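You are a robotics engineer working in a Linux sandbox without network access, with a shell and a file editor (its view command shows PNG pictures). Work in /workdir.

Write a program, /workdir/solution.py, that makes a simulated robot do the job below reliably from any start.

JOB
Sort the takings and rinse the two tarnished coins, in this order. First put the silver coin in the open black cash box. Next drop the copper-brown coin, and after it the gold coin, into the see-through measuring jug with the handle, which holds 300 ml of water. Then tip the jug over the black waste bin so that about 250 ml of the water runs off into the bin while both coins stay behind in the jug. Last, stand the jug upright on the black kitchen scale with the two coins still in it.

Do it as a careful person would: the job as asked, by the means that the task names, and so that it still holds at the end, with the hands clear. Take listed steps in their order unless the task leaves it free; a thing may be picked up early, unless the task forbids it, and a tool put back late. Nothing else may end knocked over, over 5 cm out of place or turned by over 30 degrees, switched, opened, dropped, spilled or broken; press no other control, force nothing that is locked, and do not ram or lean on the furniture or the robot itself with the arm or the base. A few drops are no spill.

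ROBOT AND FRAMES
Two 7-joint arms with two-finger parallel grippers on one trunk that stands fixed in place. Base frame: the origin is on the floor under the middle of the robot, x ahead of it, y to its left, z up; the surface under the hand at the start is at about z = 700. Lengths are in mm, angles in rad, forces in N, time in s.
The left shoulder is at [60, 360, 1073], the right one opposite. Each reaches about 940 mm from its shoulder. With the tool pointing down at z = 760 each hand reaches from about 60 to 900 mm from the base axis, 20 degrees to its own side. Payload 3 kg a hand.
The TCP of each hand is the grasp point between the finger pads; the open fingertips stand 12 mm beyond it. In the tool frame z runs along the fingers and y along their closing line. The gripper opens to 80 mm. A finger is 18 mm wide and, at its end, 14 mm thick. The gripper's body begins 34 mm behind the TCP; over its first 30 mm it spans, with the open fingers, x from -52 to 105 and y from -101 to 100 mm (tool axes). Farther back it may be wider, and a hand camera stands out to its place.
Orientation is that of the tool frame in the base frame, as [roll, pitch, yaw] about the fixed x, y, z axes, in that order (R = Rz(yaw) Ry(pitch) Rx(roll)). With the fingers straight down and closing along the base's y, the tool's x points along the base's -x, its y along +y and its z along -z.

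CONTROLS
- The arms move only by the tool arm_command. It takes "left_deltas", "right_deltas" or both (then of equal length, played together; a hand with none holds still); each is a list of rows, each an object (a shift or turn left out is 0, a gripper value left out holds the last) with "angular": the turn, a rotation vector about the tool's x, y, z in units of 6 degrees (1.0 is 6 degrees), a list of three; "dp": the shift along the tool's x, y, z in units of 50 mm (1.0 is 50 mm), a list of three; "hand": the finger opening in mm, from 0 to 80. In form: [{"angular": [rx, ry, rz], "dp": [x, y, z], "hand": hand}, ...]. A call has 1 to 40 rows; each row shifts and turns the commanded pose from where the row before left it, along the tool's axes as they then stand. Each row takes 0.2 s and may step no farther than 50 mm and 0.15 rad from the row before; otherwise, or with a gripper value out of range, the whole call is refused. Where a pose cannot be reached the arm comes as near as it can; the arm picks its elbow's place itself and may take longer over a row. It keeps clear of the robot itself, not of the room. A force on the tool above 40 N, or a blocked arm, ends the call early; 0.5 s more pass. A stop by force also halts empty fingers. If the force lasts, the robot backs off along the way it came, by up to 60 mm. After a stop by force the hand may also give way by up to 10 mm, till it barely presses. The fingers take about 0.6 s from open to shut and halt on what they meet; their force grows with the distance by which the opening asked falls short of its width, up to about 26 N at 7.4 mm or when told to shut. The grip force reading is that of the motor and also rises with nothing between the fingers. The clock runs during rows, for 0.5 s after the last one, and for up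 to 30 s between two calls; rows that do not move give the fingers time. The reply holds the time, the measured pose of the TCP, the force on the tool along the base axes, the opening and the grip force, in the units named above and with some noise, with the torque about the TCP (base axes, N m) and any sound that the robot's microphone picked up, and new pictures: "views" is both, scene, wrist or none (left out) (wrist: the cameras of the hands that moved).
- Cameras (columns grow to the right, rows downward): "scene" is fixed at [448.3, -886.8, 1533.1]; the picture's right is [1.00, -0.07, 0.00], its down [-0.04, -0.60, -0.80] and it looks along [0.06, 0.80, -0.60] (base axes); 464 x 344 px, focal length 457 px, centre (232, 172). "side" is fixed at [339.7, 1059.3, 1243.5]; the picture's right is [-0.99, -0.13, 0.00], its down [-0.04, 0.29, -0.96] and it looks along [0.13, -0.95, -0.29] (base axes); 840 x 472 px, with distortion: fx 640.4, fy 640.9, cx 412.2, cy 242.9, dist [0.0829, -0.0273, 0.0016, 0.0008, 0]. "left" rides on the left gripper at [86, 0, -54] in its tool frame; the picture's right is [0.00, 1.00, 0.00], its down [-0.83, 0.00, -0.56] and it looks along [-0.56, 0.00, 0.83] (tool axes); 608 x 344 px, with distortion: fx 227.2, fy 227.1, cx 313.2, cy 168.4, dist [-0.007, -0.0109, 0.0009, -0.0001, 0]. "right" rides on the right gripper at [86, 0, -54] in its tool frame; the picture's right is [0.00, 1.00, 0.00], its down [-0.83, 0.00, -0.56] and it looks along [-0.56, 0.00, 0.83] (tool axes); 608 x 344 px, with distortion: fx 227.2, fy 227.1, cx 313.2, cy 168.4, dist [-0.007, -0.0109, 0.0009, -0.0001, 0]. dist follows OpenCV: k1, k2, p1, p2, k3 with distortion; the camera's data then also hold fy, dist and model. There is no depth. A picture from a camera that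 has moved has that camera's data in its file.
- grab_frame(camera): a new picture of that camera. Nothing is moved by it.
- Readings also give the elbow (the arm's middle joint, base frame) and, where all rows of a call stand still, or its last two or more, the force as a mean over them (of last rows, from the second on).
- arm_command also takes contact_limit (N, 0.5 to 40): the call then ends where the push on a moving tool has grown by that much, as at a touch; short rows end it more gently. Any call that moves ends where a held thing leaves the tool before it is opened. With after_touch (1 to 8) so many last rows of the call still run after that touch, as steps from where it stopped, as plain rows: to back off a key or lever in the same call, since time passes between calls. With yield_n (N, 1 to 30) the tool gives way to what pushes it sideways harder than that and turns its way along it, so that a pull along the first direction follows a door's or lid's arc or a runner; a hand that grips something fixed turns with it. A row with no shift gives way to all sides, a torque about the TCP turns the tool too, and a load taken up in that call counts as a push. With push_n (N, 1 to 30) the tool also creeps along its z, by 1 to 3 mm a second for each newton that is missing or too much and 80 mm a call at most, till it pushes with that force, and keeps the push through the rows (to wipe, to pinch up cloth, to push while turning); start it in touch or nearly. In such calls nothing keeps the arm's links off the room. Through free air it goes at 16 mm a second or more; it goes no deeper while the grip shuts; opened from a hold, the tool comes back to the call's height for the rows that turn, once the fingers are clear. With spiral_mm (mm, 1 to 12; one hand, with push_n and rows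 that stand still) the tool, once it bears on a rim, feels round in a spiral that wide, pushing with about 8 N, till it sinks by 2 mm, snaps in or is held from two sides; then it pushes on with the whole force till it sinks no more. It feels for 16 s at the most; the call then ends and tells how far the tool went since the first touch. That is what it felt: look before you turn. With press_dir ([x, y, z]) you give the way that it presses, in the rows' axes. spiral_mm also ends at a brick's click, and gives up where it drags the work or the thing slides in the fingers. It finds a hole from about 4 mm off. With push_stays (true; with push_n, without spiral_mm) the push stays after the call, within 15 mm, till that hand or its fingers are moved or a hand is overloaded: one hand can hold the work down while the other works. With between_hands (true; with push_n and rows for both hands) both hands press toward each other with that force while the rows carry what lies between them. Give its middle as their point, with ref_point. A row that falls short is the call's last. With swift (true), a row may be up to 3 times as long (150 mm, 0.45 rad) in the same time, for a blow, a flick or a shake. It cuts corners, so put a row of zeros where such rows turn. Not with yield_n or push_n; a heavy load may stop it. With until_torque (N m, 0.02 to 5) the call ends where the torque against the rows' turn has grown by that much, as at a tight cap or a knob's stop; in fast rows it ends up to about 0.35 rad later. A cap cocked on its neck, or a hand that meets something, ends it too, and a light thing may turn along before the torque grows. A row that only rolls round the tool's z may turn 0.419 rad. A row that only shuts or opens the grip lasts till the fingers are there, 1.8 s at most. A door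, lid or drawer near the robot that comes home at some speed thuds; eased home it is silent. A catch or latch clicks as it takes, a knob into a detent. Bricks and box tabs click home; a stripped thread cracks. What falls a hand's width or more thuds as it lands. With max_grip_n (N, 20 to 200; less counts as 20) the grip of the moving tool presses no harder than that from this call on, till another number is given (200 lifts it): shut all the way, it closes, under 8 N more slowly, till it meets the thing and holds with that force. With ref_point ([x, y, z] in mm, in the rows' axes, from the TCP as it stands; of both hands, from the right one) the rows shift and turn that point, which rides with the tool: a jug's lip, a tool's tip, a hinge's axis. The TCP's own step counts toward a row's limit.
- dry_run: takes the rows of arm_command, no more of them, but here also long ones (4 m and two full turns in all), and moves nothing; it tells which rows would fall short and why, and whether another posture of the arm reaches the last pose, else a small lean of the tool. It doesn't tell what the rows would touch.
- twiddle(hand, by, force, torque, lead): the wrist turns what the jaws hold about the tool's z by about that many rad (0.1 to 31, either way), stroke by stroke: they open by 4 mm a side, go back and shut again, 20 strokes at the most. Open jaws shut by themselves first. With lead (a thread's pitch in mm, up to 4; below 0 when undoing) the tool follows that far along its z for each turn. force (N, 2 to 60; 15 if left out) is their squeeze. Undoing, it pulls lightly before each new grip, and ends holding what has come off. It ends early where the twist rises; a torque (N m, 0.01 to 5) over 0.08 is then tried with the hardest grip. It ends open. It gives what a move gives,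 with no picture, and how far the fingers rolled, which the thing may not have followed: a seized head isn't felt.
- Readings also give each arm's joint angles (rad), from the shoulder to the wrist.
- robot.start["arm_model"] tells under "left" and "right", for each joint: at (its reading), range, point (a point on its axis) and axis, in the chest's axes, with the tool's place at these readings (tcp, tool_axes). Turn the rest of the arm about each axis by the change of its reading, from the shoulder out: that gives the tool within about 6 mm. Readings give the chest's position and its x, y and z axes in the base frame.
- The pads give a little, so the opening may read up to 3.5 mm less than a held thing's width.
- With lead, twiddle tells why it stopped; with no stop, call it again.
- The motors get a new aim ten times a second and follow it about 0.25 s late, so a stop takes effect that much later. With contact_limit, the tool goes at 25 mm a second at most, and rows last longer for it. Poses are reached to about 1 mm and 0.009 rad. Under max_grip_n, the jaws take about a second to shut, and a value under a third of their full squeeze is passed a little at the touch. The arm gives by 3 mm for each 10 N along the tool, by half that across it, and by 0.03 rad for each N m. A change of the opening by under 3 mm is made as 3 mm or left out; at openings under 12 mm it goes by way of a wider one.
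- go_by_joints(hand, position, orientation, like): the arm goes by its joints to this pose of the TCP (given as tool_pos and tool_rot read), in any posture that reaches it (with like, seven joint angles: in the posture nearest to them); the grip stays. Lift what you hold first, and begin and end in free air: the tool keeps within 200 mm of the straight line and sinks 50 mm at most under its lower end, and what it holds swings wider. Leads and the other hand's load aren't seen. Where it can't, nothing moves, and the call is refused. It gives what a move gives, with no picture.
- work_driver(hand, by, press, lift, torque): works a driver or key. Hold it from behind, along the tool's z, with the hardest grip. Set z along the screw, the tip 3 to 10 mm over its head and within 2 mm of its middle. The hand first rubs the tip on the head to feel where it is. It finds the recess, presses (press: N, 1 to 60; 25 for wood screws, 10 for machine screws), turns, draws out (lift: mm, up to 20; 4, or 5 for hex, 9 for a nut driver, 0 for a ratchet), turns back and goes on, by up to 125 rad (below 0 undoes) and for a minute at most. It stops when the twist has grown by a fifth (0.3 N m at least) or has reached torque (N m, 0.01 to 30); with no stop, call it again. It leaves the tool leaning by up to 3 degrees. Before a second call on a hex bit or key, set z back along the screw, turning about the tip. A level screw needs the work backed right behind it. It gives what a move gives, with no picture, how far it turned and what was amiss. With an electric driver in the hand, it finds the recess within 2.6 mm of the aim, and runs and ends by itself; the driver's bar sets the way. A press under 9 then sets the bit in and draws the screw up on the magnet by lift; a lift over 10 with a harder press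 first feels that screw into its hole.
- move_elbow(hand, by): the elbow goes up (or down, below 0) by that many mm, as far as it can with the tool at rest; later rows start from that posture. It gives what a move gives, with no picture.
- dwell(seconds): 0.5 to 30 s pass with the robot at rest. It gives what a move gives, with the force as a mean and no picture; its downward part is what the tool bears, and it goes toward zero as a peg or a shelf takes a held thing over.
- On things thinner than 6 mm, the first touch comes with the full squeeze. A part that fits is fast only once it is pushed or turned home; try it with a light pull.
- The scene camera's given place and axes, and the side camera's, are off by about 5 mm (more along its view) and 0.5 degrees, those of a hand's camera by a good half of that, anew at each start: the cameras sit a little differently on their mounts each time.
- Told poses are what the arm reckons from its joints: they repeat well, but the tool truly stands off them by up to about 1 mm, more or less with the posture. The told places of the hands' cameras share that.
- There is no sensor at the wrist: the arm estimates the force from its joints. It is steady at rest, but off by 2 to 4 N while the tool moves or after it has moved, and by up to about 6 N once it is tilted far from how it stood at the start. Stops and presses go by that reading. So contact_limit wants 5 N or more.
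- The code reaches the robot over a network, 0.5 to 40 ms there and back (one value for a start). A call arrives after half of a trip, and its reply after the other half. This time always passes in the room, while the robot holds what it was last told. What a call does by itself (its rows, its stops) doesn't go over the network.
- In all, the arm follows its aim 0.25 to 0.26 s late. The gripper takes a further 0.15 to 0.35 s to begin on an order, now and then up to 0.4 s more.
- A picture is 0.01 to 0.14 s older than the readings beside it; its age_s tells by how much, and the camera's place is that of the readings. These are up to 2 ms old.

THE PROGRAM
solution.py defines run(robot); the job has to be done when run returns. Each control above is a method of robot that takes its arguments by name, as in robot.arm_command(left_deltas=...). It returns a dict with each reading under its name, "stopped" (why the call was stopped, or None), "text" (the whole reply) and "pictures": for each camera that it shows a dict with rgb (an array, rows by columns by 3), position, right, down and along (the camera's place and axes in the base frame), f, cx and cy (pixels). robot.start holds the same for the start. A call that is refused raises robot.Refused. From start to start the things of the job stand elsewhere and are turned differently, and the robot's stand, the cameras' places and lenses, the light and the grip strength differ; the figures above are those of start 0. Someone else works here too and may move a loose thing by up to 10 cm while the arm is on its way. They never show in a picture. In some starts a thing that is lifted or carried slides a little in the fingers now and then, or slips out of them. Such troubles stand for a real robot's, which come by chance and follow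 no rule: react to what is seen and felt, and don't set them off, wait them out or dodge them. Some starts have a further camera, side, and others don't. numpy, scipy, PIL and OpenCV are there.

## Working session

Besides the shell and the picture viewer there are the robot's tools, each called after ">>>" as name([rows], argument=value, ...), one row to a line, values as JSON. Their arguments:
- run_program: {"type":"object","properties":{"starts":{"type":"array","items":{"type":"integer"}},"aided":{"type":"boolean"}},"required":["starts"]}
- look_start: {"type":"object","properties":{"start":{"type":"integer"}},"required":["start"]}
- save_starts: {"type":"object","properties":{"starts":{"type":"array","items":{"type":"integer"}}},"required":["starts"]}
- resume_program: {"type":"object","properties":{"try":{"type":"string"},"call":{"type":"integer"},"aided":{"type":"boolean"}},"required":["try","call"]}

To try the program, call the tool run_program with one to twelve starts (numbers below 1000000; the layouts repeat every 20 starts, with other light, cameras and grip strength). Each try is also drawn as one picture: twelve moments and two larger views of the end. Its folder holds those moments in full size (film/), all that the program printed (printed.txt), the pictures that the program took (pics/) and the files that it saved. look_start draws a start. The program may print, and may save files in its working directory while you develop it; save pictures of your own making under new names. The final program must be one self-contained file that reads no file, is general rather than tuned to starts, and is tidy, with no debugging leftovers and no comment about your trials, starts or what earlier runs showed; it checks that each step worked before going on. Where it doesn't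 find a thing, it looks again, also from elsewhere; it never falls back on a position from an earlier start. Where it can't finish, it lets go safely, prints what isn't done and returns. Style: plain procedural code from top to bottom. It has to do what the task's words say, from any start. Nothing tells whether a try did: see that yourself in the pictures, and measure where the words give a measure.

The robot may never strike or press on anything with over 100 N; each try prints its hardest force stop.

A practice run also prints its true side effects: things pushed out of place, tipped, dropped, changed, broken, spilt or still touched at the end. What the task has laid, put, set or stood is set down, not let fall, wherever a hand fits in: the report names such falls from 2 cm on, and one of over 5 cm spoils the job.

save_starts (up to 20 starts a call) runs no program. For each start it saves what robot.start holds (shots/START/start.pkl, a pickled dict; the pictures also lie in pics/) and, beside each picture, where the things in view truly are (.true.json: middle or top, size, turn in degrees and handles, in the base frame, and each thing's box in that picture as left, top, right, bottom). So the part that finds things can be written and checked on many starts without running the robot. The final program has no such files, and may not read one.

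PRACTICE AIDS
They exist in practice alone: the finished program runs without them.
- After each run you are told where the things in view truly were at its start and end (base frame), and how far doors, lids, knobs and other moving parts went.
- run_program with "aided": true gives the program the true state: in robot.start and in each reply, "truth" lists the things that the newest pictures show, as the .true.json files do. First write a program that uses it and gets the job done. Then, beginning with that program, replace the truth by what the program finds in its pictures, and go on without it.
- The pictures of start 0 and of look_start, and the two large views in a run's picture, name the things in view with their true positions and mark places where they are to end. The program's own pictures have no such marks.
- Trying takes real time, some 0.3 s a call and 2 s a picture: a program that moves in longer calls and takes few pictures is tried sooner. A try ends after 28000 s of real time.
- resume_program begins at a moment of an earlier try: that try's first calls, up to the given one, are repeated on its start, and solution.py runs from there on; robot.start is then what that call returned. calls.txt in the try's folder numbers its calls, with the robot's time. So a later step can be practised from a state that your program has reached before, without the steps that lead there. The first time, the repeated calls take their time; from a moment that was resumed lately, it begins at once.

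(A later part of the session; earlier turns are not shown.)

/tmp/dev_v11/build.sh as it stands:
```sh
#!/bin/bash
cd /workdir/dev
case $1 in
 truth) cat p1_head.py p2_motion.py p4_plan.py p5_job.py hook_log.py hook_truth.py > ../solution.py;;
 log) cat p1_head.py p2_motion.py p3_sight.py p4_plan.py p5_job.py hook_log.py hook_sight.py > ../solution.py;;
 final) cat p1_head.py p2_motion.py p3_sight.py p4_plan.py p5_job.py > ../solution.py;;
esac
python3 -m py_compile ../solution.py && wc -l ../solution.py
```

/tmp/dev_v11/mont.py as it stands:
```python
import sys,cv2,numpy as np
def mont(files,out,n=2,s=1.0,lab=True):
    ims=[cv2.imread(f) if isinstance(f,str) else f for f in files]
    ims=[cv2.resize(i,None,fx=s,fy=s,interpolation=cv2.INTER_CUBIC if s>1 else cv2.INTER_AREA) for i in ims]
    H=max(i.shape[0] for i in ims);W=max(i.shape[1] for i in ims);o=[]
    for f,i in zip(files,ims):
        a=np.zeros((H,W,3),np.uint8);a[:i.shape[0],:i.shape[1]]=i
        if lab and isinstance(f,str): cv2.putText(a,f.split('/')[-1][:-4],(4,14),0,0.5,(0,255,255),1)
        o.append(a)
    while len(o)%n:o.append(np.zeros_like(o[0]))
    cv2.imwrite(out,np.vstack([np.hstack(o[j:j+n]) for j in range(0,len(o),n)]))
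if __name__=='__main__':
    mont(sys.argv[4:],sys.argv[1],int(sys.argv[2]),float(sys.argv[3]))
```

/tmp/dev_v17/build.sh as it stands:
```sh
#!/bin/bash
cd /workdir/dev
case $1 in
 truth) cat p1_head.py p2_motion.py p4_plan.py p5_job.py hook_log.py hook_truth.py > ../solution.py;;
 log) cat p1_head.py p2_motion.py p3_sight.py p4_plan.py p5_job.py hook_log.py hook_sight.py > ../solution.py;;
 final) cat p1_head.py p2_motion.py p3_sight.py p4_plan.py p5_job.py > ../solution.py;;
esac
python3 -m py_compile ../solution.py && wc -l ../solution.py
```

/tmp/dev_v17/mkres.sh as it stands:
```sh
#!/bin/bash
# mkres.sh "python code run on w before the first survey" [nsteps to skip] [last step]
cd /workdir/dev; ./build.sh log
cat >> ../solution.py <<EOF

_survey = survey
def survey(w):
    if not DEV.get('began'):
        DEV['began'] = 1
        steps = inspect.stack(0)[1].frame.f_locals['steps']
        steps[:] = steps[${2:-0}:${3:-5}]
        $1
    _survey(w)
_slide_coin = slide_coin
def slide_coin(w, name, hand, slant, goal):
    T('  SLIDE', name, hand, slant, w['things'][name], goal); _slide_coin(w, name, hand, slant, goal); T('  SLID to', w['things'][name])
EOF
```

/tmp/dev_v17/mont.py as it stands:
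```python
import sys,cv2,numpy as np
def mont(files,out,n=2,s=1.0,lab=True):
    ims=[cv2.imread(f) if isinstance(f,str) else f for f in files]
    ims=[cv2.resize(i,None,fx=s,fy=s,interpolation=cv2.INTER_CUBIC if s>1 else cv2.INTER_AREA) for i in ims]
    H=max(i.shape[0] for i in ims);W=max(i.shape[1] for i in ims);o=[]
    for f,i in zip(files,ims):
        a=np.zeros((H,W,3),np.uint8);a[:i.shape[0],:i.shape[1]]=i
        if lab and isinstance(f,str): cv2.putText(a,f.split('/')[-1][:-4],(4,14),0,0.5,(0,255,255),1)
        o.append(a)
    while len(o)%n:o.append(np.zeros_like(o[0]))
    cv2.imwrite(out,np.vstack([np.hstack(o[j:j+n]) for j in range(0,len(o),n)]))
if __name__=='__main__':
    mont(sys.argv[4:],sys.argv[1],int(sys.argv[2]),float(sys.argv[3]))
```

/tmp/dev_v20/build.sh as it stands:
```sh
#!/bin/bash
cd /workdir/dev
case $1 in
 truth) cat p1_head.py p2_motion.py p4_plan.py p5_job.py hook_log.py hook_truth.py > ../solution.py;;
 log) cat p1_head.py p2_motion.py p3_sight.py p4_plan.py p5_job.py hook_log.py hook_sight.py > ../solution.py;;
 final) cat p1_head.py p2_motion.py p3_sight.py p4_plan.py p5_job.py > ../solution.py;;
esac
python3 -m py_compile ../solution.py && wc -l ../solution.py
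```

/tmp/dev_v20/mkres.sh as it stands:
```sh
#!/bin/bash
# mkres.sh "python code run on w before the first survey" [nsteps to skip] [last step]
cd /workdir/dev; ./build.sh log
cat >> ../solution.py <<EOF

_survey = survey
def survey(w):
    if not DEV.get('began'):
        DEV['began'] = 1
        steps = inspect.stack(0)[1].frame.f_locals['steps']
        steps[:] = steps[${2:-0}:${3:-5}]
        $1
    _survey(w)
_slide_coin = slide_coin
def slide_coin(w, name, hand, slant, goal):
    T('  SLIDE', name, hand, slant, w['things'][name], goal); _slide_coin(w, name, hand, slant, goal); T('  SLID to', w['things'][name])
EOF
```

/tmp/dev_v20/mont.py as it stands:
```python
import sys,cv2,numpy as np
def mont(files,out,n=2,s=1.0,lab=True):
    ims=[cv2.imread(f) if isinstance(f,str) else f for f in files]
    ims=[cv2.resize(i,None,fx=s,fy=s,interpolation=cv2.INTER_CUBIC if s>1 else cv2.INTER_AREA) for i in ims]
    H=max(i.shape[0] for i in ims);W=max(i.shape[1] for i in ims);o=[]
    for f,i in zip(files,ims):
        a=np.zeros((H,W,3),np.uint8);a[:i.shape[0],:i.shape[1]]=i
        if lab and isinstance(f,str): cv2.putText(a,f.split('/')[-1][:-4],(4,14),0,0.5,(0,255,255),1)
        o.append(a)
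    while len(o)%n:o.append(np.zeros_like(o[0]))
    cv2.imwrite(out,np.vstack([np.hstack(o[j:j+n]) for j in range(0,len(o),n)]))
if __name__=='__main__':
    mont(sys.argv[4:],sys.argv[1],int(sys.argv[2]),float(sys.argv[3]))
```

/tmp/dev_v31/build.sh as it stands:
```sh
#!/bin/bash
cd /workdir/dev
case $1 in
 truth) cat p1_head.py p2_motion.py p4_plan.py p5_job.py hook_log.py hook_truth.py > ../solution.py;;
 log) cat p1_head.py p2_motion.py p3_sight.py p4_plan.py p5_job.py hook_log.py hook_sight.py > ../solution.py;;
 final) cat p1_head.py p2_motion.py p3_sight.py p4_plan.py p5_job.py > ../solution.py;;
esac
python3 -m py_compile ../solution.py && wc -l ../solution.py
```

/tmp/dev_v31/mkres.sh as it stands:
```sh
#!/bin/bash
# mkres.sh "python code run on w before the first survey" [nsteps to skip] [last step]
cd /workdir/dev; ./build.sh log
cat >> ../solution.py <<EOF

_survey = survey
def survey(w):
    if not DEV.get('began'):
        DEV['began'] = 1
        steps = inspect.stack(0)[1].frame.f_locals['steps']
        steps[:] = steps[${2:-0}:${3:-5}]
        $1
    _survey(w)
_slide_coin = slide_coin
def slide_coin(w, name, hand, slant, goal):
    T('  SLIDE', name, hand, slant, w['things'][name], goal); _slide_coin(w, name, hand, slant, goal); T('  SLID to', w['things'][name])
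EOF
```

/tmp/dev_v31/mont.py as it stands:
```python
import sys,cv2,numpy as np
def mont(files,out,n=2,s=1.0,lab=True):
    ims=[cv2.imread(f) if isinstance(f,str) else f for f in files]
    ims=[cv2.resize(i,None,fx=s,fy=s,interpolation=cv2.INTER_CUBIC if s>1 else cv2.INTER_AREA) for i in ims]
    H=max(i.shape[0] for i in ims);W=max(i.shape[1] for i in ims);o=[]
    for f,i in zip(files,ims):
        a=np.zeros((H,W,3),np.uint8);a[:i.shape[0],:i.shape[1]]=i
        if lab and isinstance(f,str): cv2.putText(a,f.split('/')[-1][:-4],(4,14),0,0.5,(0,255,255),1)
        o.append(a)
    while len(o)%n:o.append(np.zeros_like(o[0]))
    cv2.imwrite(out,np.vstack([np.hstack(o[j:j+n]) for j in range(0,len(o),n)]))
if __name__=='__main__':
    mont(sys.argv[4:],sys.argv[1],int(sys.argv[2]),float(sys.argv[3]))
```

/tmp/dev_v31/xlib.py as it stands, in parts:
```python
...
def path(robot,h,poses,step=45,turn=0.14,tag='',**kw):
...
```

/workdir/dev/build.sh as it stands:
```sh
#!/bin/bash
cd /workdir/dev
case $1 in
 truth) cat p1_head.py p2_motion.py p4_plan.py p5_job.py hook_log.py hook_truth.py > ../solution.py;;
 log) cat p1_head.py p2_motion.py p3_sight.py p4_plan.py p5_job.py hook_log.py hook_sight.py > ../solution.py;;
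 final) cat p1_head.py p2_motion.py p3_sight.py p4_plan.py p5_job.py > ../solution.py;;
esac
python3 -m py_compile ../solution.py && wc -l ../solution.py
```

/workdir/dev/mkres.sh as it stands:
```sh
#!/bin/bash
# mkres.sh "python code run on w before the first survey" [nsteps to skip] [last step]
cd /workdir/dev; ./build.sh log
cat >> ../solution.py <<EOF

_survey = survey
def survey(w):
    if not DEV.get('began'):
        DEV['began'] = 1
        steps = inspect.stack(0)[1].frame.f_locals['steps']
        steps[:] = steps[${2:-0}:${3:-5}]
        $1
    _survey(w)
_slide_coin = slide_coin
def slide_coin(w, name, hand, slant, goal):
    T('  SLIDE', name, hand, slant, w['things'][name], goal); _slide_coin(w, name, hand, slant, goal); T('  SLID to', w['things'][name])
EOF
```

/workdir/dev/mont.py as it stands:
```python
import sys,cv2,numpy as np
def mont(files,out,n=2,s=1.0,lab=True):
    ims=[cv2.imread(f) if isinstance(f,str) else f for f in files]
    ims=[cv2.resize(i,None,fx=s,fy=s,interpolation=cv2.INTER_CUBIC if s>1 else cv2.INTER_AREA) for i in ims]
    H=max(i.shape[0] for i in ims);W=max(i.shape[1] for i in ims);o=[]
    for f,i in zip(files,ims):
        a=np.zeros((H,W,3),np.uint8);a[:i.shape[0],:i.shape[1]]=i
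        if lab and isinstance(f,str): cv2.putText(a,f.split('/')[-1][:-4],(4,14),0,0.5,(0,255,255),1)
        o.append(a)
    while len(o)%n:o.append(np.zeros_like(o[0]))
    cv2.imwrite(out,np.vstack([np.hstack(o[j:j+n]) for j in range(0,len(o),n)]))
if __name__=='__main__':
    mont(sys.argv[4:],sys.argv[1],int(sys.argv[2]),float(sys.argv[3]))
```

View /workdir/v/a.png

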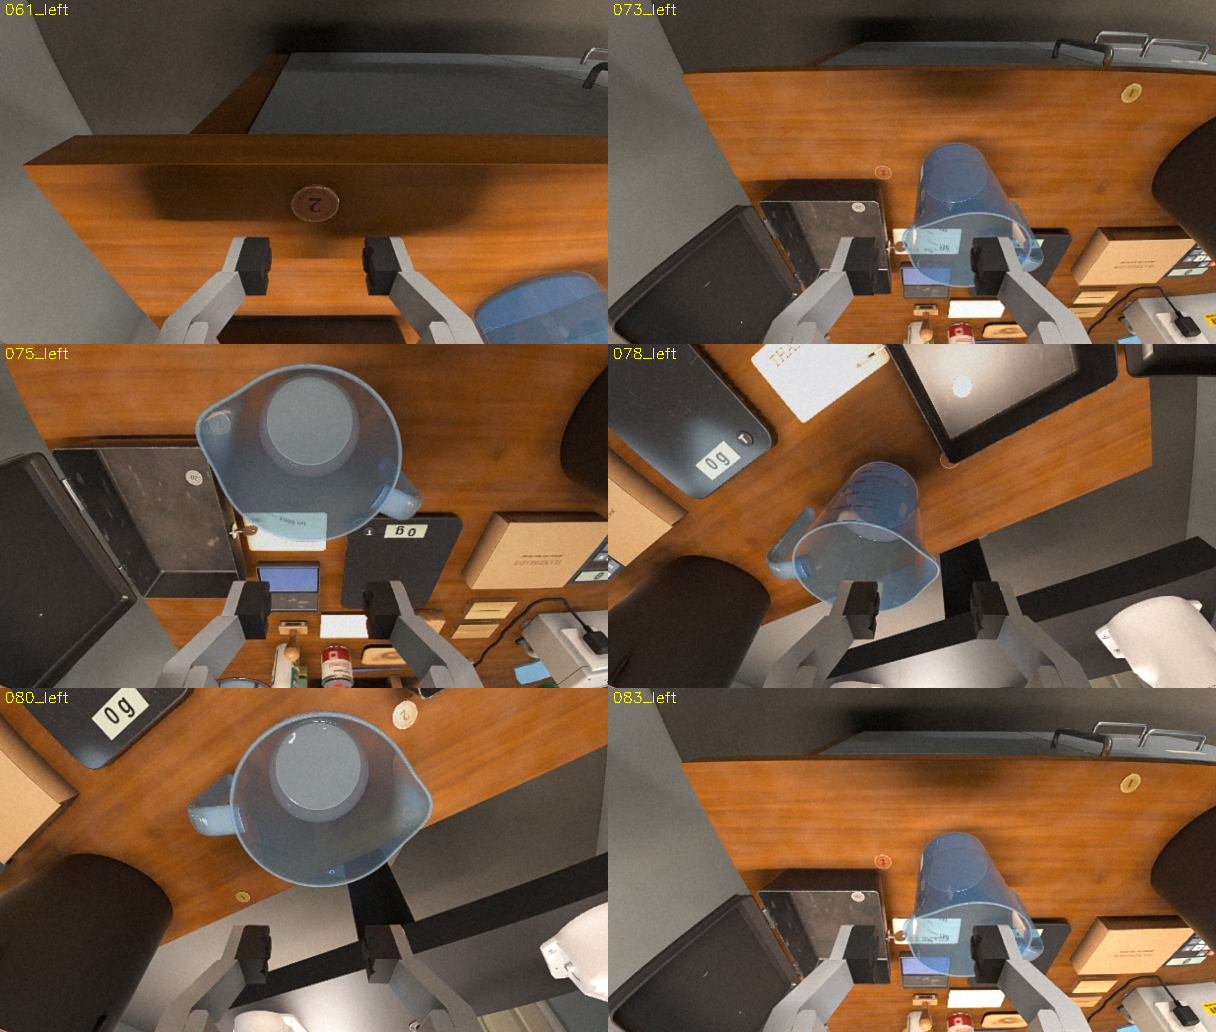

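View /workdir/v/b.png

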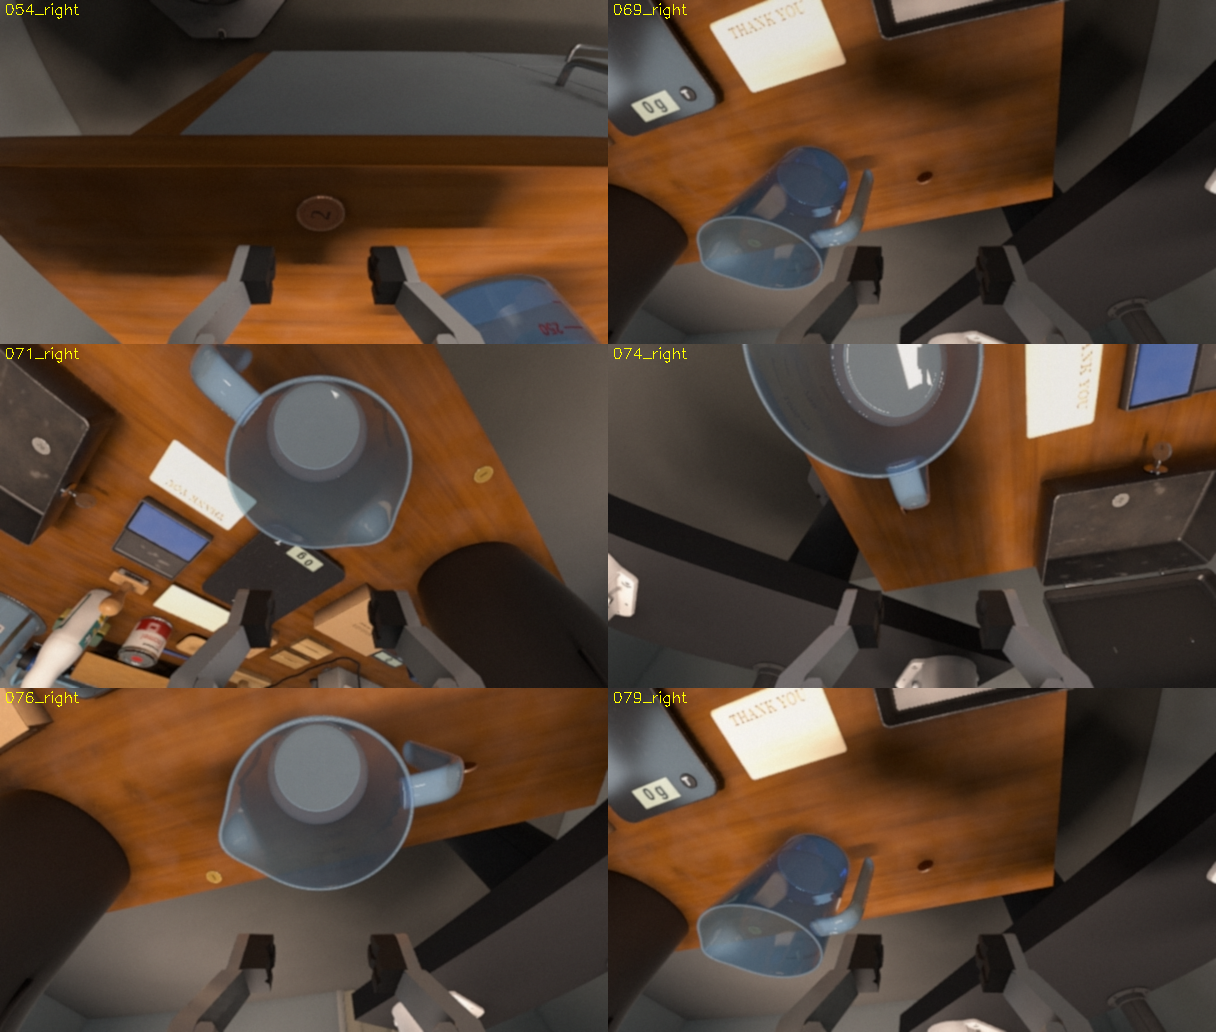

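```bash
cd /workdir/dev; ./build.sh log
```

```text
1564 ../solution.py
```

>>> run_program(starts=[128,131], aided=true)

```text
start 128: the program ran to its end; ended at 208 s after 135 calls; force stops 0; side effects: none; picture: runs/033_start128/film.png
truly, at the start (base frame, mm): coin middle [394.0, -138.0, 701.0], turned 13.0 degrees; cash box middle [661.0, -253.0, 726.0], turned 180.0 degrees; coin middle [405.0, -250.0, 701.0], turned -90.0 degrees; measuring jug middle [530.0, -49.0, 772.0], turned 65.0 degrees; coin middle [405.0, 150.0, 701.0], turned -90.0 degrees; waste bin middle [510.0, 350.0, 835.0], turned -90.0 degrees; kitchen scale pan top [778.0, 80.0, 718.0], turned -90.0 degrees
truly, at the end (base frame, mm): coin middle [593.0, -216.0, 705.0], turned -108.0 degrees; cash box middle [661.0, -253.0, 727.0], turned 180.0 degrees; coin middle [778.0, 47.0, 723.0], turned -39.0 degrees; measuring jug middle [789.0, 95.0, 790.0], turned 76.0 degrees; coin middle [757.0, 60.0, 723.0], turned 38.0 degrees; waste bin middle [510.0, 350.0, 835.0], turned -90.0 degrees; kitchen scale pan top [778.0, 80.0, 718.0], turned -90.0 degrees
truly, parts that move: cash box lid turns from 0 (shut) to 105 (open) degrees: 105 at the start, 105 to 105 on the way, 105 at the end; cash box key turns from 0 (shut) to 90 (open) degrees: 0 at the start, 0 to 0 on the way, 0 at the end; kitchen scale tare button slides from 0 (shut) to 2 (open) mm: -0 at the start, -0 to -0 on the way, -0 at the end; cupboard door turns from 0 (shut) to 110 (open) degrees: 0 at the start, 0 to 0 on the way, 0 at the end; mailer lid turns from 0 (shut) to 125 (open) degrees: -0 at the start, -0 to -0 on the way, -0 at the end; equals key slides from 0 (shut) to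 2 (open) mm: -0 at the start, -0 to -0 on the way, -0 at the end; plus key slides from 0 (shut) to 2 (open) mm: -0 at the start, -0 to -0 on the way, -0 at the end; minus key slides from 0 (shut) to 2 (open) mm: -0 at the start, -0 to -0 on the way, -0 at the end
Done: the silver coin into the cash box
Done: the copper coin into the jug
Done: the gold coin into the jug
Done: pouring the water off
Done: the jug onto the scale

start 131: the program ran to its end; ended at 302 s after 219 calls; force stops 0; side effects: none; picture: runs/033_start131/film.png
truly, at the start (base frame, mm): coin middle [453.0, 79.0, 701.0], turned 109.0 degrees; cash box middle [547.0, -349.0, 726.0], turned 131.0 degrees; coin middle [369.0, 1.0, 701.0], turned 126.0 degrees; measuring jug middle [534.0, 11.0, 772.0], turned -135.0 degrees; coin middle [605.0, 244.0, 701.0], turned -135.0 degrees; waste bin middle [820.0, 311.0, 835.0], turned -135.0 degrees; kitchen scale pan top [819.0, -69.0, 718.0], turned -135.0 degrees
truly, at the end (base frame, mm): coin middle [561.0, -327.0, 705.0], turned 15.0 degrees; cash box middle [547.0, -349.0, 727.0], turned 131.0 degrees; coin middle [854.0, -78.0, 723.0], turned 19.0 degrees; measuring jug middle [812.0, -53.0, 790.0], turned 132.0 degrees; waste bin middle [820.0, 311.0, 835.0], turned -135.0 degrees; kitchen scale pan top [819.0, -69.0, 718.0], turned -135.0 degrees
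truly, parts that move: glass cleaner trigger turns from 0 (shut) to 20 (open) degrees: -0 at the start, -0 to -0 on the way, -0 at the end; kitchen scale tare button slides from 0 (shut) to 2 (open) mm: -0 at the start, -0 to -0 on the way, -0 at the end; cash box key turns from 0 (shut) to 90 (open) degrees: 0 at the start, 0 to 0 on the way, 0 at the end; cupboard door turns from 0 (shut) to 110 (open) degrees: 0 at the start, 0 to 0 on the way, 0 at the end; cash box lid turns from 0 (shut) to 105 (open) degrees: 105 at the start, 105 to 105 on the way, 105 at the end; mailer lid turns from 0 (shut) to 125 (open) degrees: -0 at the start, -0 to -0 on the way, -0 at the end; equals key slides from 0 (shut) to 2 (open) mm: -0 at the start, -0 to -0 on the way, -0 at the end; plus key slides from 0 (shut) to 2 (open) mm: -0 at the start, -0 to -0 on the way, -0 at the end
Done: the silver coin into the cash box
Done: the copper coin into the jug
Done: the gold coin into the jug
Done: pouring the water off
Done: the jug onto the scale
```

```bash
cd /workdir; grep -h -E "TRUTH|arrived|PINCH|SLID|left the|SURVEY" runs/033_start128/trace.txt | cut -c1-220; echo; grep -h -E "TRUTH|arrived|PINCH|SLID|left the|SURVEY" runs/033_start131/trace.txt | cut -c1-220; cd dev; ./mkres.sh "w['coins'].remove('silver'); w['things']['copper']=np.array([450.,-150,0]); globals()['TRIES']=1" 1 2
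```

```text
  SURVEY missing [] ['bin e0.5 y0', 'jug e0.9 y-0', 'scale e2.6 y-1', 'box e3.3 y-1', 'silver e3.2 y0', 'gold e3.2 y0', 'copper e2.5 y0'] {'bin': [510.53, 350.08, 0.0], 'jug': [524.78, -61.38, 1.13], 'scale': [780.26, 81
  PINCH silver [ 395. -135.    0.] 0.0 left [0. 0.]
   TRUTH silver moved [ 394. -139.] -> [ 499. -248.] [499.0, -248.0, 818.0] -64.0 0
   TRUTH silver moved [ 499. -248.] -> [ 593. -216.] [593.0, -216.0, 741.0] -108.0 0
  arrived silver released True -> True calls 1 [593.0, -216.0, 705.0] 
  PINCH copper [ 406. -248.    0.] 0.0 left [0. 0.]
   TRUTH copper moved [ 406. -250.] -> [518. -67.] [518.0, -67.0, 933.0] -45.0 0
  arrived copper released True -> True calls 1 [519.0, -70.0, 705.0] 
  PINCH gold [404. 147.   0.] 0.0 right [0.13 0.  ]
   TRUTH gold moved [404. 150.] -> [517. -56.] [517.0, -56.0, 932.0] 22.0 0
   TRUTH gold moved [517. -56.] -> [520. -52.] [520.0, -52.0, 849.0] 22.0 0
   TRUTH gold moved [520. -53.] -> [520. -39.] [520.0, -39.0, 705.0] 20.0 0
  arrived gold released True -> True calls 1 [520.0, -39.0, 705.0] 
   TRUTH copper moved [521. -69.] -> [493. 421.] [493.0, 421.0, 1002.0] -5.0 1
   TRUTH jug moved [526. -61.] -> [491. 430.] [487.0, 444.0, 1069.0] 105.0 1
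   TRUTH gold moved [521. -39.] -> [474. 444.] [474.0, 444.0, 1001.0] 60.0 1
   TRUTH copper moved [493. 421.] -> [479. 480.] [479.0, 480.0, 1015.0] -4.0 46
   TRUTH jug moved [491. 430.] -> [484. 452.] [480.0, 466.0, 1097.0] 106.0 46
   TRUTH gold moved [474. 444.] -> [455. 479.] [455.0, 479.0, 1020.0] 58.0 46
   TRUTH copper moved [479. 480.] -> [474. 496.] [474.0, 496.0, 1015.0] 2.0 62
   TRUTH jug moved [484. 452.] -> [485. 446.] [481.0, 460.0, 1090.0] 107.0 62
   TRUTH gold moved [455. 479.] -> [450. 494.] [450.0, 494.0, 1021.0] 47.0 62
   TRUTH copper moved [474. 496.] -> [472. 504.] [472.0, 504.0, 1017.0] 9.0 74
   TRUTH jug moved [485. 446.] -> [489. 440.] [483.0, 453.0, 1082.0] 114.0 74
   TRUTH gold moved [450. 494.] -> [449. 499.] [449.0, 499.0, 1023.0] 36.0 74
   TRUTH copper moved [472. 504.] -> [473. 499.] [473.0, 499.0, 1015.0] 10.0 78
   TRUTH jug moved [489. 440.] -> [492. 431.] [485.0, 444.0, 1076.0] 118.0 78
   TRUTH gold moved [449. 499.] -> [450. 495.] [450.0, 495.0, 1021.0] 31.0 78
   TRUTH copper moved [473. 500.] -> [477. 485.] [477.0, 485.0, 1016.0] 0.0 50
   TRUTH jug moved [492. 431.] -> [485. 451.] [480.0, 464.0, 1097.0] 109.0 50
   TRUTH gold moved [450. 495.] -> [453. 483.] [453.0, 483.0, 1021.0] 57.0 50
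   TRUTH copper moved [477. 485.] -> [502. 399.] [502.0, 399.0, 1002.0] -4.0 1
   TRUTH jug moved [485. 451.] -> [489. 430.] [484.0, 443.0, 1071.0] 111.0 1
   TRUTH gold moved [453. 482.] -> [478. 397.] [478.0, 397.0, 1002.0] 73.0 1
   TRUTH copper moved [502. 399.] -> [774.  47.] [774.0, 47.0, 782.0] -39.0 1
   TRUTH jug moved [489. 430.] -> [782.  80.] [785.0, 94.0, 850.0] 77.0 1
   TRUTH gold moved [478. 397.] -> [753.  60.] [753.0, 60.0, 782.0] 38.0 1
   TRUTH copper moved [774.  47.] -> [779.  49.] [779.0, 49.0, 735.0] -39.0 0
   TRUTH jug moved [782.  80.] -> [787.  82.] [790.0, 96.0, 803.0] 77.0 0
   TRUTH gold moved [753.  60.] -> [758.  61.] [758.0, 61.0, 736.0] 38.0 0

  SURVEY missing [] ['bin e1.2 y0', 'jug e1.2 y-0', 'scale e1.4 y0', 'box e1.6 y0', 'gold e3.2 y0', 'silver e4.0 y0', 'copper e2.5 y0'] {'bin': [820.1, 309.78, 0.0], 'jug': [542.83, 21.32, -2.36], 'scale': [818.01, -68.0
  PINCH silver [449.  80.   0.] -0.74 right [6.02 0.38]
   TRUTH silver moved [453.  79.] -> [449.  80.] [449.0, 80.0, 712.0] 109.0 1
   TRUTH silver moved [449.  80.] -> [437.  84.] [437.0, 84.0, 743.0] 109.0 0
   TRUTH silver moved [437.  84.] -> [ 453. -197.] [453.0, -197.0, 868.0] 48.0 14
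   TRUTH silver moved [ 453. -197.] -> [ 562. -328.] [562.0, -328.0, 740.0] 14.0 22
34 50.6 move<deliver_coin<move_coin<run right 7 [558.3, -336.2, 724.4] [3.14, -0.002, 1.236] F [-0.1, -1.3, 3.4] w 0.0 q [0.17, 0.6, -0.08, 2.32, 0.22, 0.22, 1.79] stopped in row 7 (right hand): the held thing left the t
  arrived silver released True -> True calls 1 [561.0, -327.0, 705.0] 
  PINCH copper [366.   2.   0.] -0.04 right [5.5 0. ]
   TRUTH copper moved [369.   1.] -> [409. -43.] [409.0, -43.0, 701.0] 129.0 0
   TRUTH copper moved [409. -43.] -> [411. -45.] [411.0, -45.0, 701.0] 129.0 0
  PINCH copper [409. -42.   0.] -0.65 left [0.65 0.  ]
   TRUTH copper moved [413. -46.] -> [405.   2.] [405.0, 2.0, 701.0] 172.0 1
67 95.2 move<reach<deliver_coin<move_coin left 12 [518.6, 6.4, 939.8] [-3.14, -0.005, -2.594] F [0.5, 1.3, 0.7] w 0.0 q [0.38, 0.26, 0.28, 2.09, -0.09, 0.8, 1.27] stopped in row 11 (left hand): the held thing left the to
68 96.3 set_opening<coin_arrived<coin_arrived<move_coin left 1 [518.4, 6.3, 939.9] [-3.14, -0.005, -2.594] F [0.4, 0.9, 0.8] w 42.4 q [0.38, 0.26, 0.28, 2.09, -0.09, 0.79, 1.27]  
  arrived copper released False -> False calls 3 [406.0, 2.0, 701.0] copper e1.4 y0
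  PINCH copper [405.   1.   0.] 0.0 right [0. 0.]
85 123.2 move<reach<deliver_coin<move_coin right 12 [406.6, 3.0, 935.7] [3.137, 0.006, 3.142] F [-0.4, -0.4, -0.3] w 0.0 q [0.51, 0.07, 0.3, 2.38, -0.03, 0.69, 0.83] stopped in row 7 (right hand): the held thing left the
86 124.3 set_opening<coin_arrived<coin_arrived<move_coin right 1 [406.6, 2.8, 935.8] [3.138, 0.004, 3.142] F [-1.3, -0.5, 0.3] w 41.6 q [0.51, 0.07, 0.3, 2.38, -0.03, 0.69, 0.83]  
  arrived copper released False -> False calls 3 [405.0, 1.0, 701.0] copper e2.1 y0
  PINCH copper [406.   3.   0.] 0.0 right [0. 0.]
   TRUTH copper moved [405.   2.] -> [533.  18.] [533.0, 18.0, 932.0] -178.0 0
  arrived copper released True -> True calls 1 [534.0, 19.0, 705.0] 
  PINCH gold [602. 243.   0.] 0.0 left [0. 0.]
   TRUTH gold moved [605. 244.] -> [630. 179.] [630.0, 179.0, 701.0] -126.0 0
126 174.8 move<reach<deliver_coin<move_coin left 13 [645.0, 156.0, 820.1] [3.14, 0.0, -2.791] F [-0.4, 1.4, 0.7] w 0.0 q [0.56, 0.59, -0.23, 1.94, 0.22, 0.63, 0.55] stopped in row 6 (left hand): the held thing left the t
127 175.9 set_opening<coin_arrived<coin_arrived<move_coin left 1 [644.9, 155.9, 820.2] [3.141, 0.0, -2.791] F [0.5, 0.9, 1.5] w 41.6 q [0.56, 0.59, -0.23, 1.94, 0.22, 0.63, 0.55]  
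  arrived gold released False -> False calls 3 [630.0, 179.0, 701.0] gold e2.2 y0
  PINCH gold [629. 177.   0.] 0.0 left [0.13 0.  ]
   TRUTH gold moved [629. 179.] -> [632. 178.] [632.0, 178.0, 701.0] -78.0 0
145 196.0 move<reach<deliver_coin<move_coin left 14 [629.7, 178.0, 883.5] [-3.14, 0.005, -3.011] F [0.5, 0.7, 1.3] w 0.0 q [0.52, 0.41, -0.21, 2.04, 0.13, 0.7, 0.35] stopped in row 5 (left hand): the held thing left the 
146 197.3 set_opening<coin_arrived<coin_arrived<move_coin left 1 [629.9, 177.9, 883.7] [-3.14, 0.005, -3.011] F [0.4, 0.7, 1.3] w 41.6 q [0.52, 0.41, -0.21, 2.04, 0.13, 0.7, 0.35]  
  arrived gold released False -> False calls 3 [632.0, 178.0, 701.0] gold e2.0 y0
  PINCH gold [632. 176.   0.] 0.0 left [0.13 0.  ]
   TRUTH gold moved [632. 178.] -> [548.  31.] [548.0, 31.0, 931.0] -26.0 0
   TRUTH gold moved [548.  31.] -> [551.  31.] [551.0, 31.0, 849.0] -25.0 0
   TRUTH gold moved [551.  31.] -> [553.  33.] [553.0, 33.0, 706.0] -24.0 6
  arrived gold released True -> True calls 1 [553.0, 33.0, 706.0] 
   TRUTH copper moved [534.  19.] -> [531.  15.] [531.0, 15.0, 711.0] -178.0 3
   TRUTH copper moved [532.  17.] -> [736. 222.] [736.0, 222.0, 999.0] -131.0 3
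   TRUTH jug moved [543.  20.] -> [741. 231.] [741.0, 217.0, 1066.0] -88.0 3
   TRUTH copper moved [736. 222.] -> [790. 160.] [790.0, 160.0, 1028.0] -145.0 46
   TRUTH jug moved [741. 231.] -> [796. 204.] [797.0, 190.0, 1094.0] -87.0 46
   TRUTH copper moved [790. 159.] -> [794. 149.] [794.0, 149.0, 1033.0] -155.0 62
   TRUTH jug moved [795. 204.] -> [800. 210.] [801.0, 196.0, 1088.0] -85.0 62
   TRUTH jug moved [800. 210.] -> [799. 220.] [801.0, 206.0, 1079.0] -82.0 72
   TRUTH copper moved [794. 150.] -> [790. 156.] [790.0, 156.0, 1014.0] 175.0 77
   TRUTH jug moved [799. 220.] -> [799. 226.] [801.0, 212.0, 1075.0] -81.0 77
   TRUTH copper moved [791. 156.] -> [792. 170.] [792.0, 170.0, 1012.0] 167.0 49
   TRUTH jug moved [799. 225.] -> [801. 205.] [802.0, 191.0, 1092.0] -87.0 49
   TRUTH copper moved [790. 171.] -> [731. 269.] [731.0, 269.0, 1001.0] 159.0 1
   TRUTH jug moved [800. 205.] -> [741. 235.] [741.0, 221.0, 1068.0] -88.0 1
   TRUTH copper moved [731. 269.] -> [851. -82.] [851.0, -82.0, 779.0] 20.0 0
   TRUTH jug moved [741. 235.] -> [819. -69.] [809.0, -58.0, 846.0] 132.0 0
   TRUTH copper moved [851. -82.] -> [854. -79.] [854.0, -79.0, 738.0] 19.0 1
   TRUTH jug moved [820. -68.] -> [823. -64.] [813.0, -53.0, 805.0] 132.0 1
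1564 ../solution.py
```

>>> resume_program(try="032_start128", call=67, aided=true)

```text
start 128: the program ran to its end; ended at 182 s after 35 calls; force stops 0; side effects: none; picture: runs/034_start128/film.png
truly, at the start (base frame, mm): coin middle [394.0, -138.0, 701.0], turned 13.0 degrees; cash box middle [661.0, -253.0, 726.0], turned 180.0 degrees; coin middle [405.0, -250.0, 701.0], turned -90.0 degrees; measuring jug middle [530.0, -49.0, 772.0], turned 65.0 degrees; coin middle [405.0, 150.0, 701.0], turned -90.0 degrees; waste bin middle [510.0, 350.0, 835.0], turned -90.0 degrees; kitchen scale pan top [778.0, 80.0, 718.0], turned -90.0 degrees
truly, at the end (base frame, mm): coin middle [593.0, -216.0, 705.0], turned -108.0 degrees; cash box middle [661.0, -253.0, 727.0], turned 180.0 degrees; coin middle [525.0, -168.0, 701.0], turned 107.0 degrees; measuring jug middle [530.0, -49.0, 772.0], turned 65.0 degrees; coin middle [405.0, 150.0, 701.0], turned -90.0 degrees; waste bin middle [510.0, 350.0, 835.0], turned -90.0 degrees; kitchen scale pan top [778.0, 80.0, 718.0], turned -90.0 degrees
truly, parts that move: cash box lid turns from 0 (shut) to 105 (open) degrees: 105 at the start, 105 to 105 on the way, 105 at the end; cash box key turns from 0 (shut) to 90 (open) degrees: 0 at the start, 0 to 0 on the way, 0 at the end; kitchen scale tare button slides from 0 (shut) to 2 (open) mm: -0 at the start, -0 to -0 on the way, -0 at the end; cupboard door turns from 0 (shut) to 110 (open) degrees: 0 at the start, 0 to 0 on the way, 0 at the end; mailer lid turns from 0 (shut) to 125 (open) degrees: -0 at the start, -0 to -0 on the way, -0 at the end; equals key slides from 0 (shut) to 2 (open) mm: -0 at the start, -0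 to -0 on the way, -0 at the end; plus key slides from 0 (shut) to 2 (open) mm: -0 at the start, -0 to -0 on the way, -0 at the end; minus key slides from 0 (shut) to 2 (open) mm: -0 at the start, -0 to -0 on the way, -0 at the end
Held up: these were not found: copper.
Not done: the copper coin into the jug
```

>>> resume_program(try="032_start131", call=65, aided=true)

```text
start 131: the program ran to its end; ended at 186 s after 37 calls; force stops 0; side effects: none; picture: runs/035_start131/film.png
truly, at the start (base frame, mm): coin middle [453.0, 79.0, 701.0], turned 109.0 degrees; cash box middle [547.0, -349.0, 726.0], turned 131.0 degrees; coin middle [369.0, 1.0, 701.0], turned 126.0 degrees; measuring jug middle [534.0, 11.0, 772.0], turned -135.0 degrees; coin middle [605.0, 244.0, 701.0], turned -135.0 degrees; waste bin middle [820.0, 311.0, 835.0], turned -135.0 degrees; kitchen scale pan top [819.0, -69.0, 718.0], turned -135.0 degrees
truly, at the end (base frame, mm): coin middle [562.0, -327.0, 705.0], turned 16.0 degrees; cash box middle [547.0, -349.0, 727.0], turned 131.0 degrees; coin middle [403.0, -65.0, 713.0], turned 51.0 degrees; measuring jug middle [534.0, 11.0, 772.0], turned -135.0 degrees; coin middle [605.0, 244.0, 701.0], turned -135.0 degrees; waste bin middle [820.0, 311.0, 835.0], turned -135.0 degrees; kitchen scale pan top [819.0, -69.0, 718.0], turned -135.0 degrees
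truly, parts that move: glass cleaner trigger turns from 0 (shut) to 20 (open) degrees: -0 at the start, -0 to -0 on the way, -0 at the end; kitchen scale tare button slides from 0 (shut) to 2 (open) mm: -0 at the start, -0 to -0 on the way, -0 at the end; cash box key turns from 0 (shut) to 90 (open) degrees: 0 at the start, 0 to 0 on the way, 0 at the end; cupboard door turns from 0 (shut) to 110 (open) degrees: 0 at the start, 0 to 0 on the way, 0 at the end; cash box lid turns from 0 (shut) to 105 (open) degrees: 105 at the start, 105 to 105 on the way, 105 at the end; mailer lid turns from 0 (shut) to 125 (open) degrees: -0 at the start, -0 to -0 on the way, -0 at the end
Held up: these were not found: copper.
Not done: the copper coin into the jug
```

```bash
cd /workdir; d=runs/033_start131/pics; ls $d/*.png | tail -22 | tr '\n' ' '; python3 - <<'E'
import sys,glob,re
sys.path.insert(0,'dev')
from mont import mont
fs=[f for f in sorted(glob.glob('runs/033_start131/pics/*.png')) if re.search('left|right',f)][-14:]
mont(fs,'v/a.png',3,0.7)
E
tail -60 runs/033_start131/trace.txt | grep -v TRUTH | cut -c1-200 | head -30
```

```text
runs/033_start131/pics/181_left.png runs/033_start131/pics/191_scene.png runs/033_start131/pics/192_left.png runs/033_start131/pics/193_right.png runs/033_start131/pics/199_left.png runs/033_start131/pics/204_left.png runs/033_start131/pics/206_left.png runs/033_start131/pics/213_left.png runs/033_start131/pics/215_left.png runs/033_start131/pics/216_scene.png runs/033_start131/pics/217_right.png runs/033_start131/pics/221_scene.png runs/033_start131/pics/222_right.png runs/033_start131/pics/223_left.png runs/033_start131/pics/227_left.png runs/033_start131/pics/229_left.png runs/033_start131/pics/231_left.png runs/033_start131/pics/238_left.png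 runs/033_start131/pics/239_scene.png runs/033_start131/pics/240_left.png runs/033_start131/pics/241_right.png runs/033_start131/pics/247_left.png   arrived gold released True -> True calls 1 [553.0, 33.0, 706.0] 
174 232.5 set_opening<take_jug<get_jug<bring_over_bin left 1 [550.6, 29.3, 942.5] [-3.142, -0.003, -2.093] F [-1.3, 0.1, -0.7] w 76.4 q [0.79, 0.29, -0.2, 2.04, 0.08, 0.82, 1.58]  
175 236.3 move<reach<travel<take_jug left 15 [490.2, -34.2, 943.8] [3.14, -0.002, 2.346] F [0.1, 2.1, 1.3] w 76.4 q [0.71, 0.26, 0.03, 2.07, -0.01, 0.81, -0.04]  
176 237.0 move<reach<take_jug<get_jug left 1 [490.3, -34.2, 943.9] [-3.142, -0.002, 2.349] F [0.0, 2.1, 1.3] w 76.4 q [0.71, 0.26, 0.03, 2.07, -0.01, 0.81, -0.04]  
  check jug 1.3 jug e1.0 y-1
178 238.7 move<reach<take_jug<get_jug left 4 [488.7, -33.8, 876.4] [-3.14, 0.005, 2.34] F [-0.3, 1.0, 1.8] w 76.4 q [0.7, 0.38, 0.04, 2.11, -0.02, 0.65, -0.04]  
  check jug 1.8 jug e1.8 y-2
180 239.8 move<reach<take_jug<get_jug left 1 [488.9, -32.6, 872.2] [-3.141, -0.002, 2.316] F [0.8, -0.3, 2.1] w 76.4 q [0.7, 0.39, 0.04, 2.1, -0.03, 0.65, -0.07]  
181 242.9 move<take_jug<get_jug<bring_over_bin left 13 [488.7, -32.9, 813.7] [-3.141, -0.002, 2.316] F [-0.6, 0.1, 2.6] w 76.4 q [0.7, 0.51, 0.04, 2.09, -0.04, 0.54, -0.06]  
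182 244.6 set_opening<take_jug<get_jug<bring_over_bin left 1 [488.6, -32.8, 813.8] [3.14, -0.002, 2.318] F [0.1, -0.9, 2.5] w 48.4 q [0.7, 0.51, 0.04, 2.09, -0.04, 0.54, -0.05]  
183 246.2 move<take_jug<get_jug<bring_over_bin left 6 [488.7, -31.9, 823.8] [-3.126, 0.005, 2.318] F [-0.2, 0.2, -5.0] w 48.0 q [0.68, 0.48, 0.05, 2.1, -0.02, 0.55, -0.08]  
184 247.8 move<take_jug<get_jug<bring_over_bin left 5 [488.3, -32.9, 860.2] [3.133, -0.002, 2.318] F [-0.5, 1.3, -5.2] w 48.0 q [0.7, 0.41, 0.04, 2.11, -0.04, 0.63, -0.05]  
  grip [-1.4 -0.  -0.9] centre [533.   9. 818.] yaw -137 tilt 1.2 true ([533.0, 10.0, 816.0], -135.0, 2)
186 251.9 move<reach<carry_jug<bring_over_bin left 15 [740.2, 155.8, 1112.5] [3.112, 0.005, -3.141] F [0.3, -0.3, -3.8] w 48.0 q [0.44, 0.54, -0.21, 1.22, 0.08, 1.4, 0.25]  
  grip [-1.6 -0.  -0.2] centre [ 740.  217. 1069.] yaw -90 tilt 2.0 true ([741.0, 217.0, 1067.0], -88.0, 3)
  check bin 0.0 bin e1.2 y0
190 255.4 move<reach<tip_jug<bring_over_bin left 14 [796.0, 176.1, 1169.5] [-2.414, -0.002, 3.14] F [-1.8, 0.6, -5.7] w 48.0 q [0.06, 0.67, 0.02, 0.97, 0.72, 1.47, 0.01]  
191 256.1 move<reach<tip_jug<bring_over_bin left 1 [795.6, 177.1, 1168.4] [-2.391, -0.004, 3.14] F [-1.5, 0.2, -5.6] w 48.0 q [0.05, 0.66, 0.02, 0.99, 0.74, 1.46, -0.0]  
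192 256.8 move<reach<tip_jug<bring_over_bin left 1 [794.8, 176.7, 1169.3] [-2.403, 0.005, -3.137] F [-0.9, 0.5, -4.7] w 48.0 q [0.06, 0.65, 0.02, 1.01, 0.73, 1.45, -0.01]  
  check bin 0.0 bin e1.2 y0
  grip [-2.  -0.  -1.2] centre [ 795.  190. 1097.] yaw -90 tilt 46.3 true ([796.0, 190.0, 1094.0], -87.0, 47)
196 261.6 move<reach<tip_jug<pour_off left 20 [800.2, 203.2, 1163.8] [-2.131, -0.005, 3.138] F [-3.3, 0.0, -5.4] w 48.0 q [-0.08, 0.68, 0.11, 1.07, 0.95, 1.48, -0.13]  
197 262.3 move<reach<tip_jug<pour_off left 1 [799.6, 204.8, 1162.2] [-2.131, 0.002, -3.14] F [-2.2, 0.4, -6.1] w 48.0 q [-0.08, 0.66, 0.11, 1.09, 0.95, 1.46, -0.15]  
198 263.0 move<reach<tip_jug<pour_off left 1 [800.3, 203.7, 1164.5] [-2.129, 0.004, -3.14] F [-2.3, 2.1, -6.1] w 48.0 q [-0.08, 0.67, 0.11, 1.08, 0.95, 1.46, -0.14]  
  grip [-1.9 -0.  -1.3] centre [ 801.  197. 1091.] yaw -90 tilt 62.4 true ([801.0, 196.0, 1088.0], -86.0, 62)
200 266.2 move<reach<tip_jug<pour_off left 13 [800.3, 226.2, 1153.2] [-1.962, -0.007, -3.14] F [-3.4, 0.2, -3.2] w 48.0 q [-0.17, 0.69, 0.16, 1.13, 1.08, 1.5, -0.23]  
  grip [-1.9 -0.  -1.7] centre [ 800.  207. 1082.] yaw -89 tilt 72.3 true ([801.0, 206.0, 1079.0], -82.0, 72)
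202 268.4 move<reach<tip_jug<pour_off left 8 [799.8, 238.4, 1146.2] [-1.867, 0.0, 3.135] F [-2.8, -0.5, -2.5] w 48.0 q [-0.22, 0.72, 0.18, 1.14, 1.15, 1.54, -0.28]  
  grip [-2.1 -0.  -2.2] centre [ 800.  213. 1078.] yaw -90 tilt 77.9 true ([801.0, 212.0, 1075.0], -81.0, 77)
205 275.7 move<reach<tip_jug<pour_off left 11 [800.7, 182.1, 1168.0] [-2.353, 0.002, -3.134] F [-2.3, 1.4, -2.6] w 47.6 q [0.02, 0.68, 0.05, 0.98, 0.76, 1.45, -0.02]  
```

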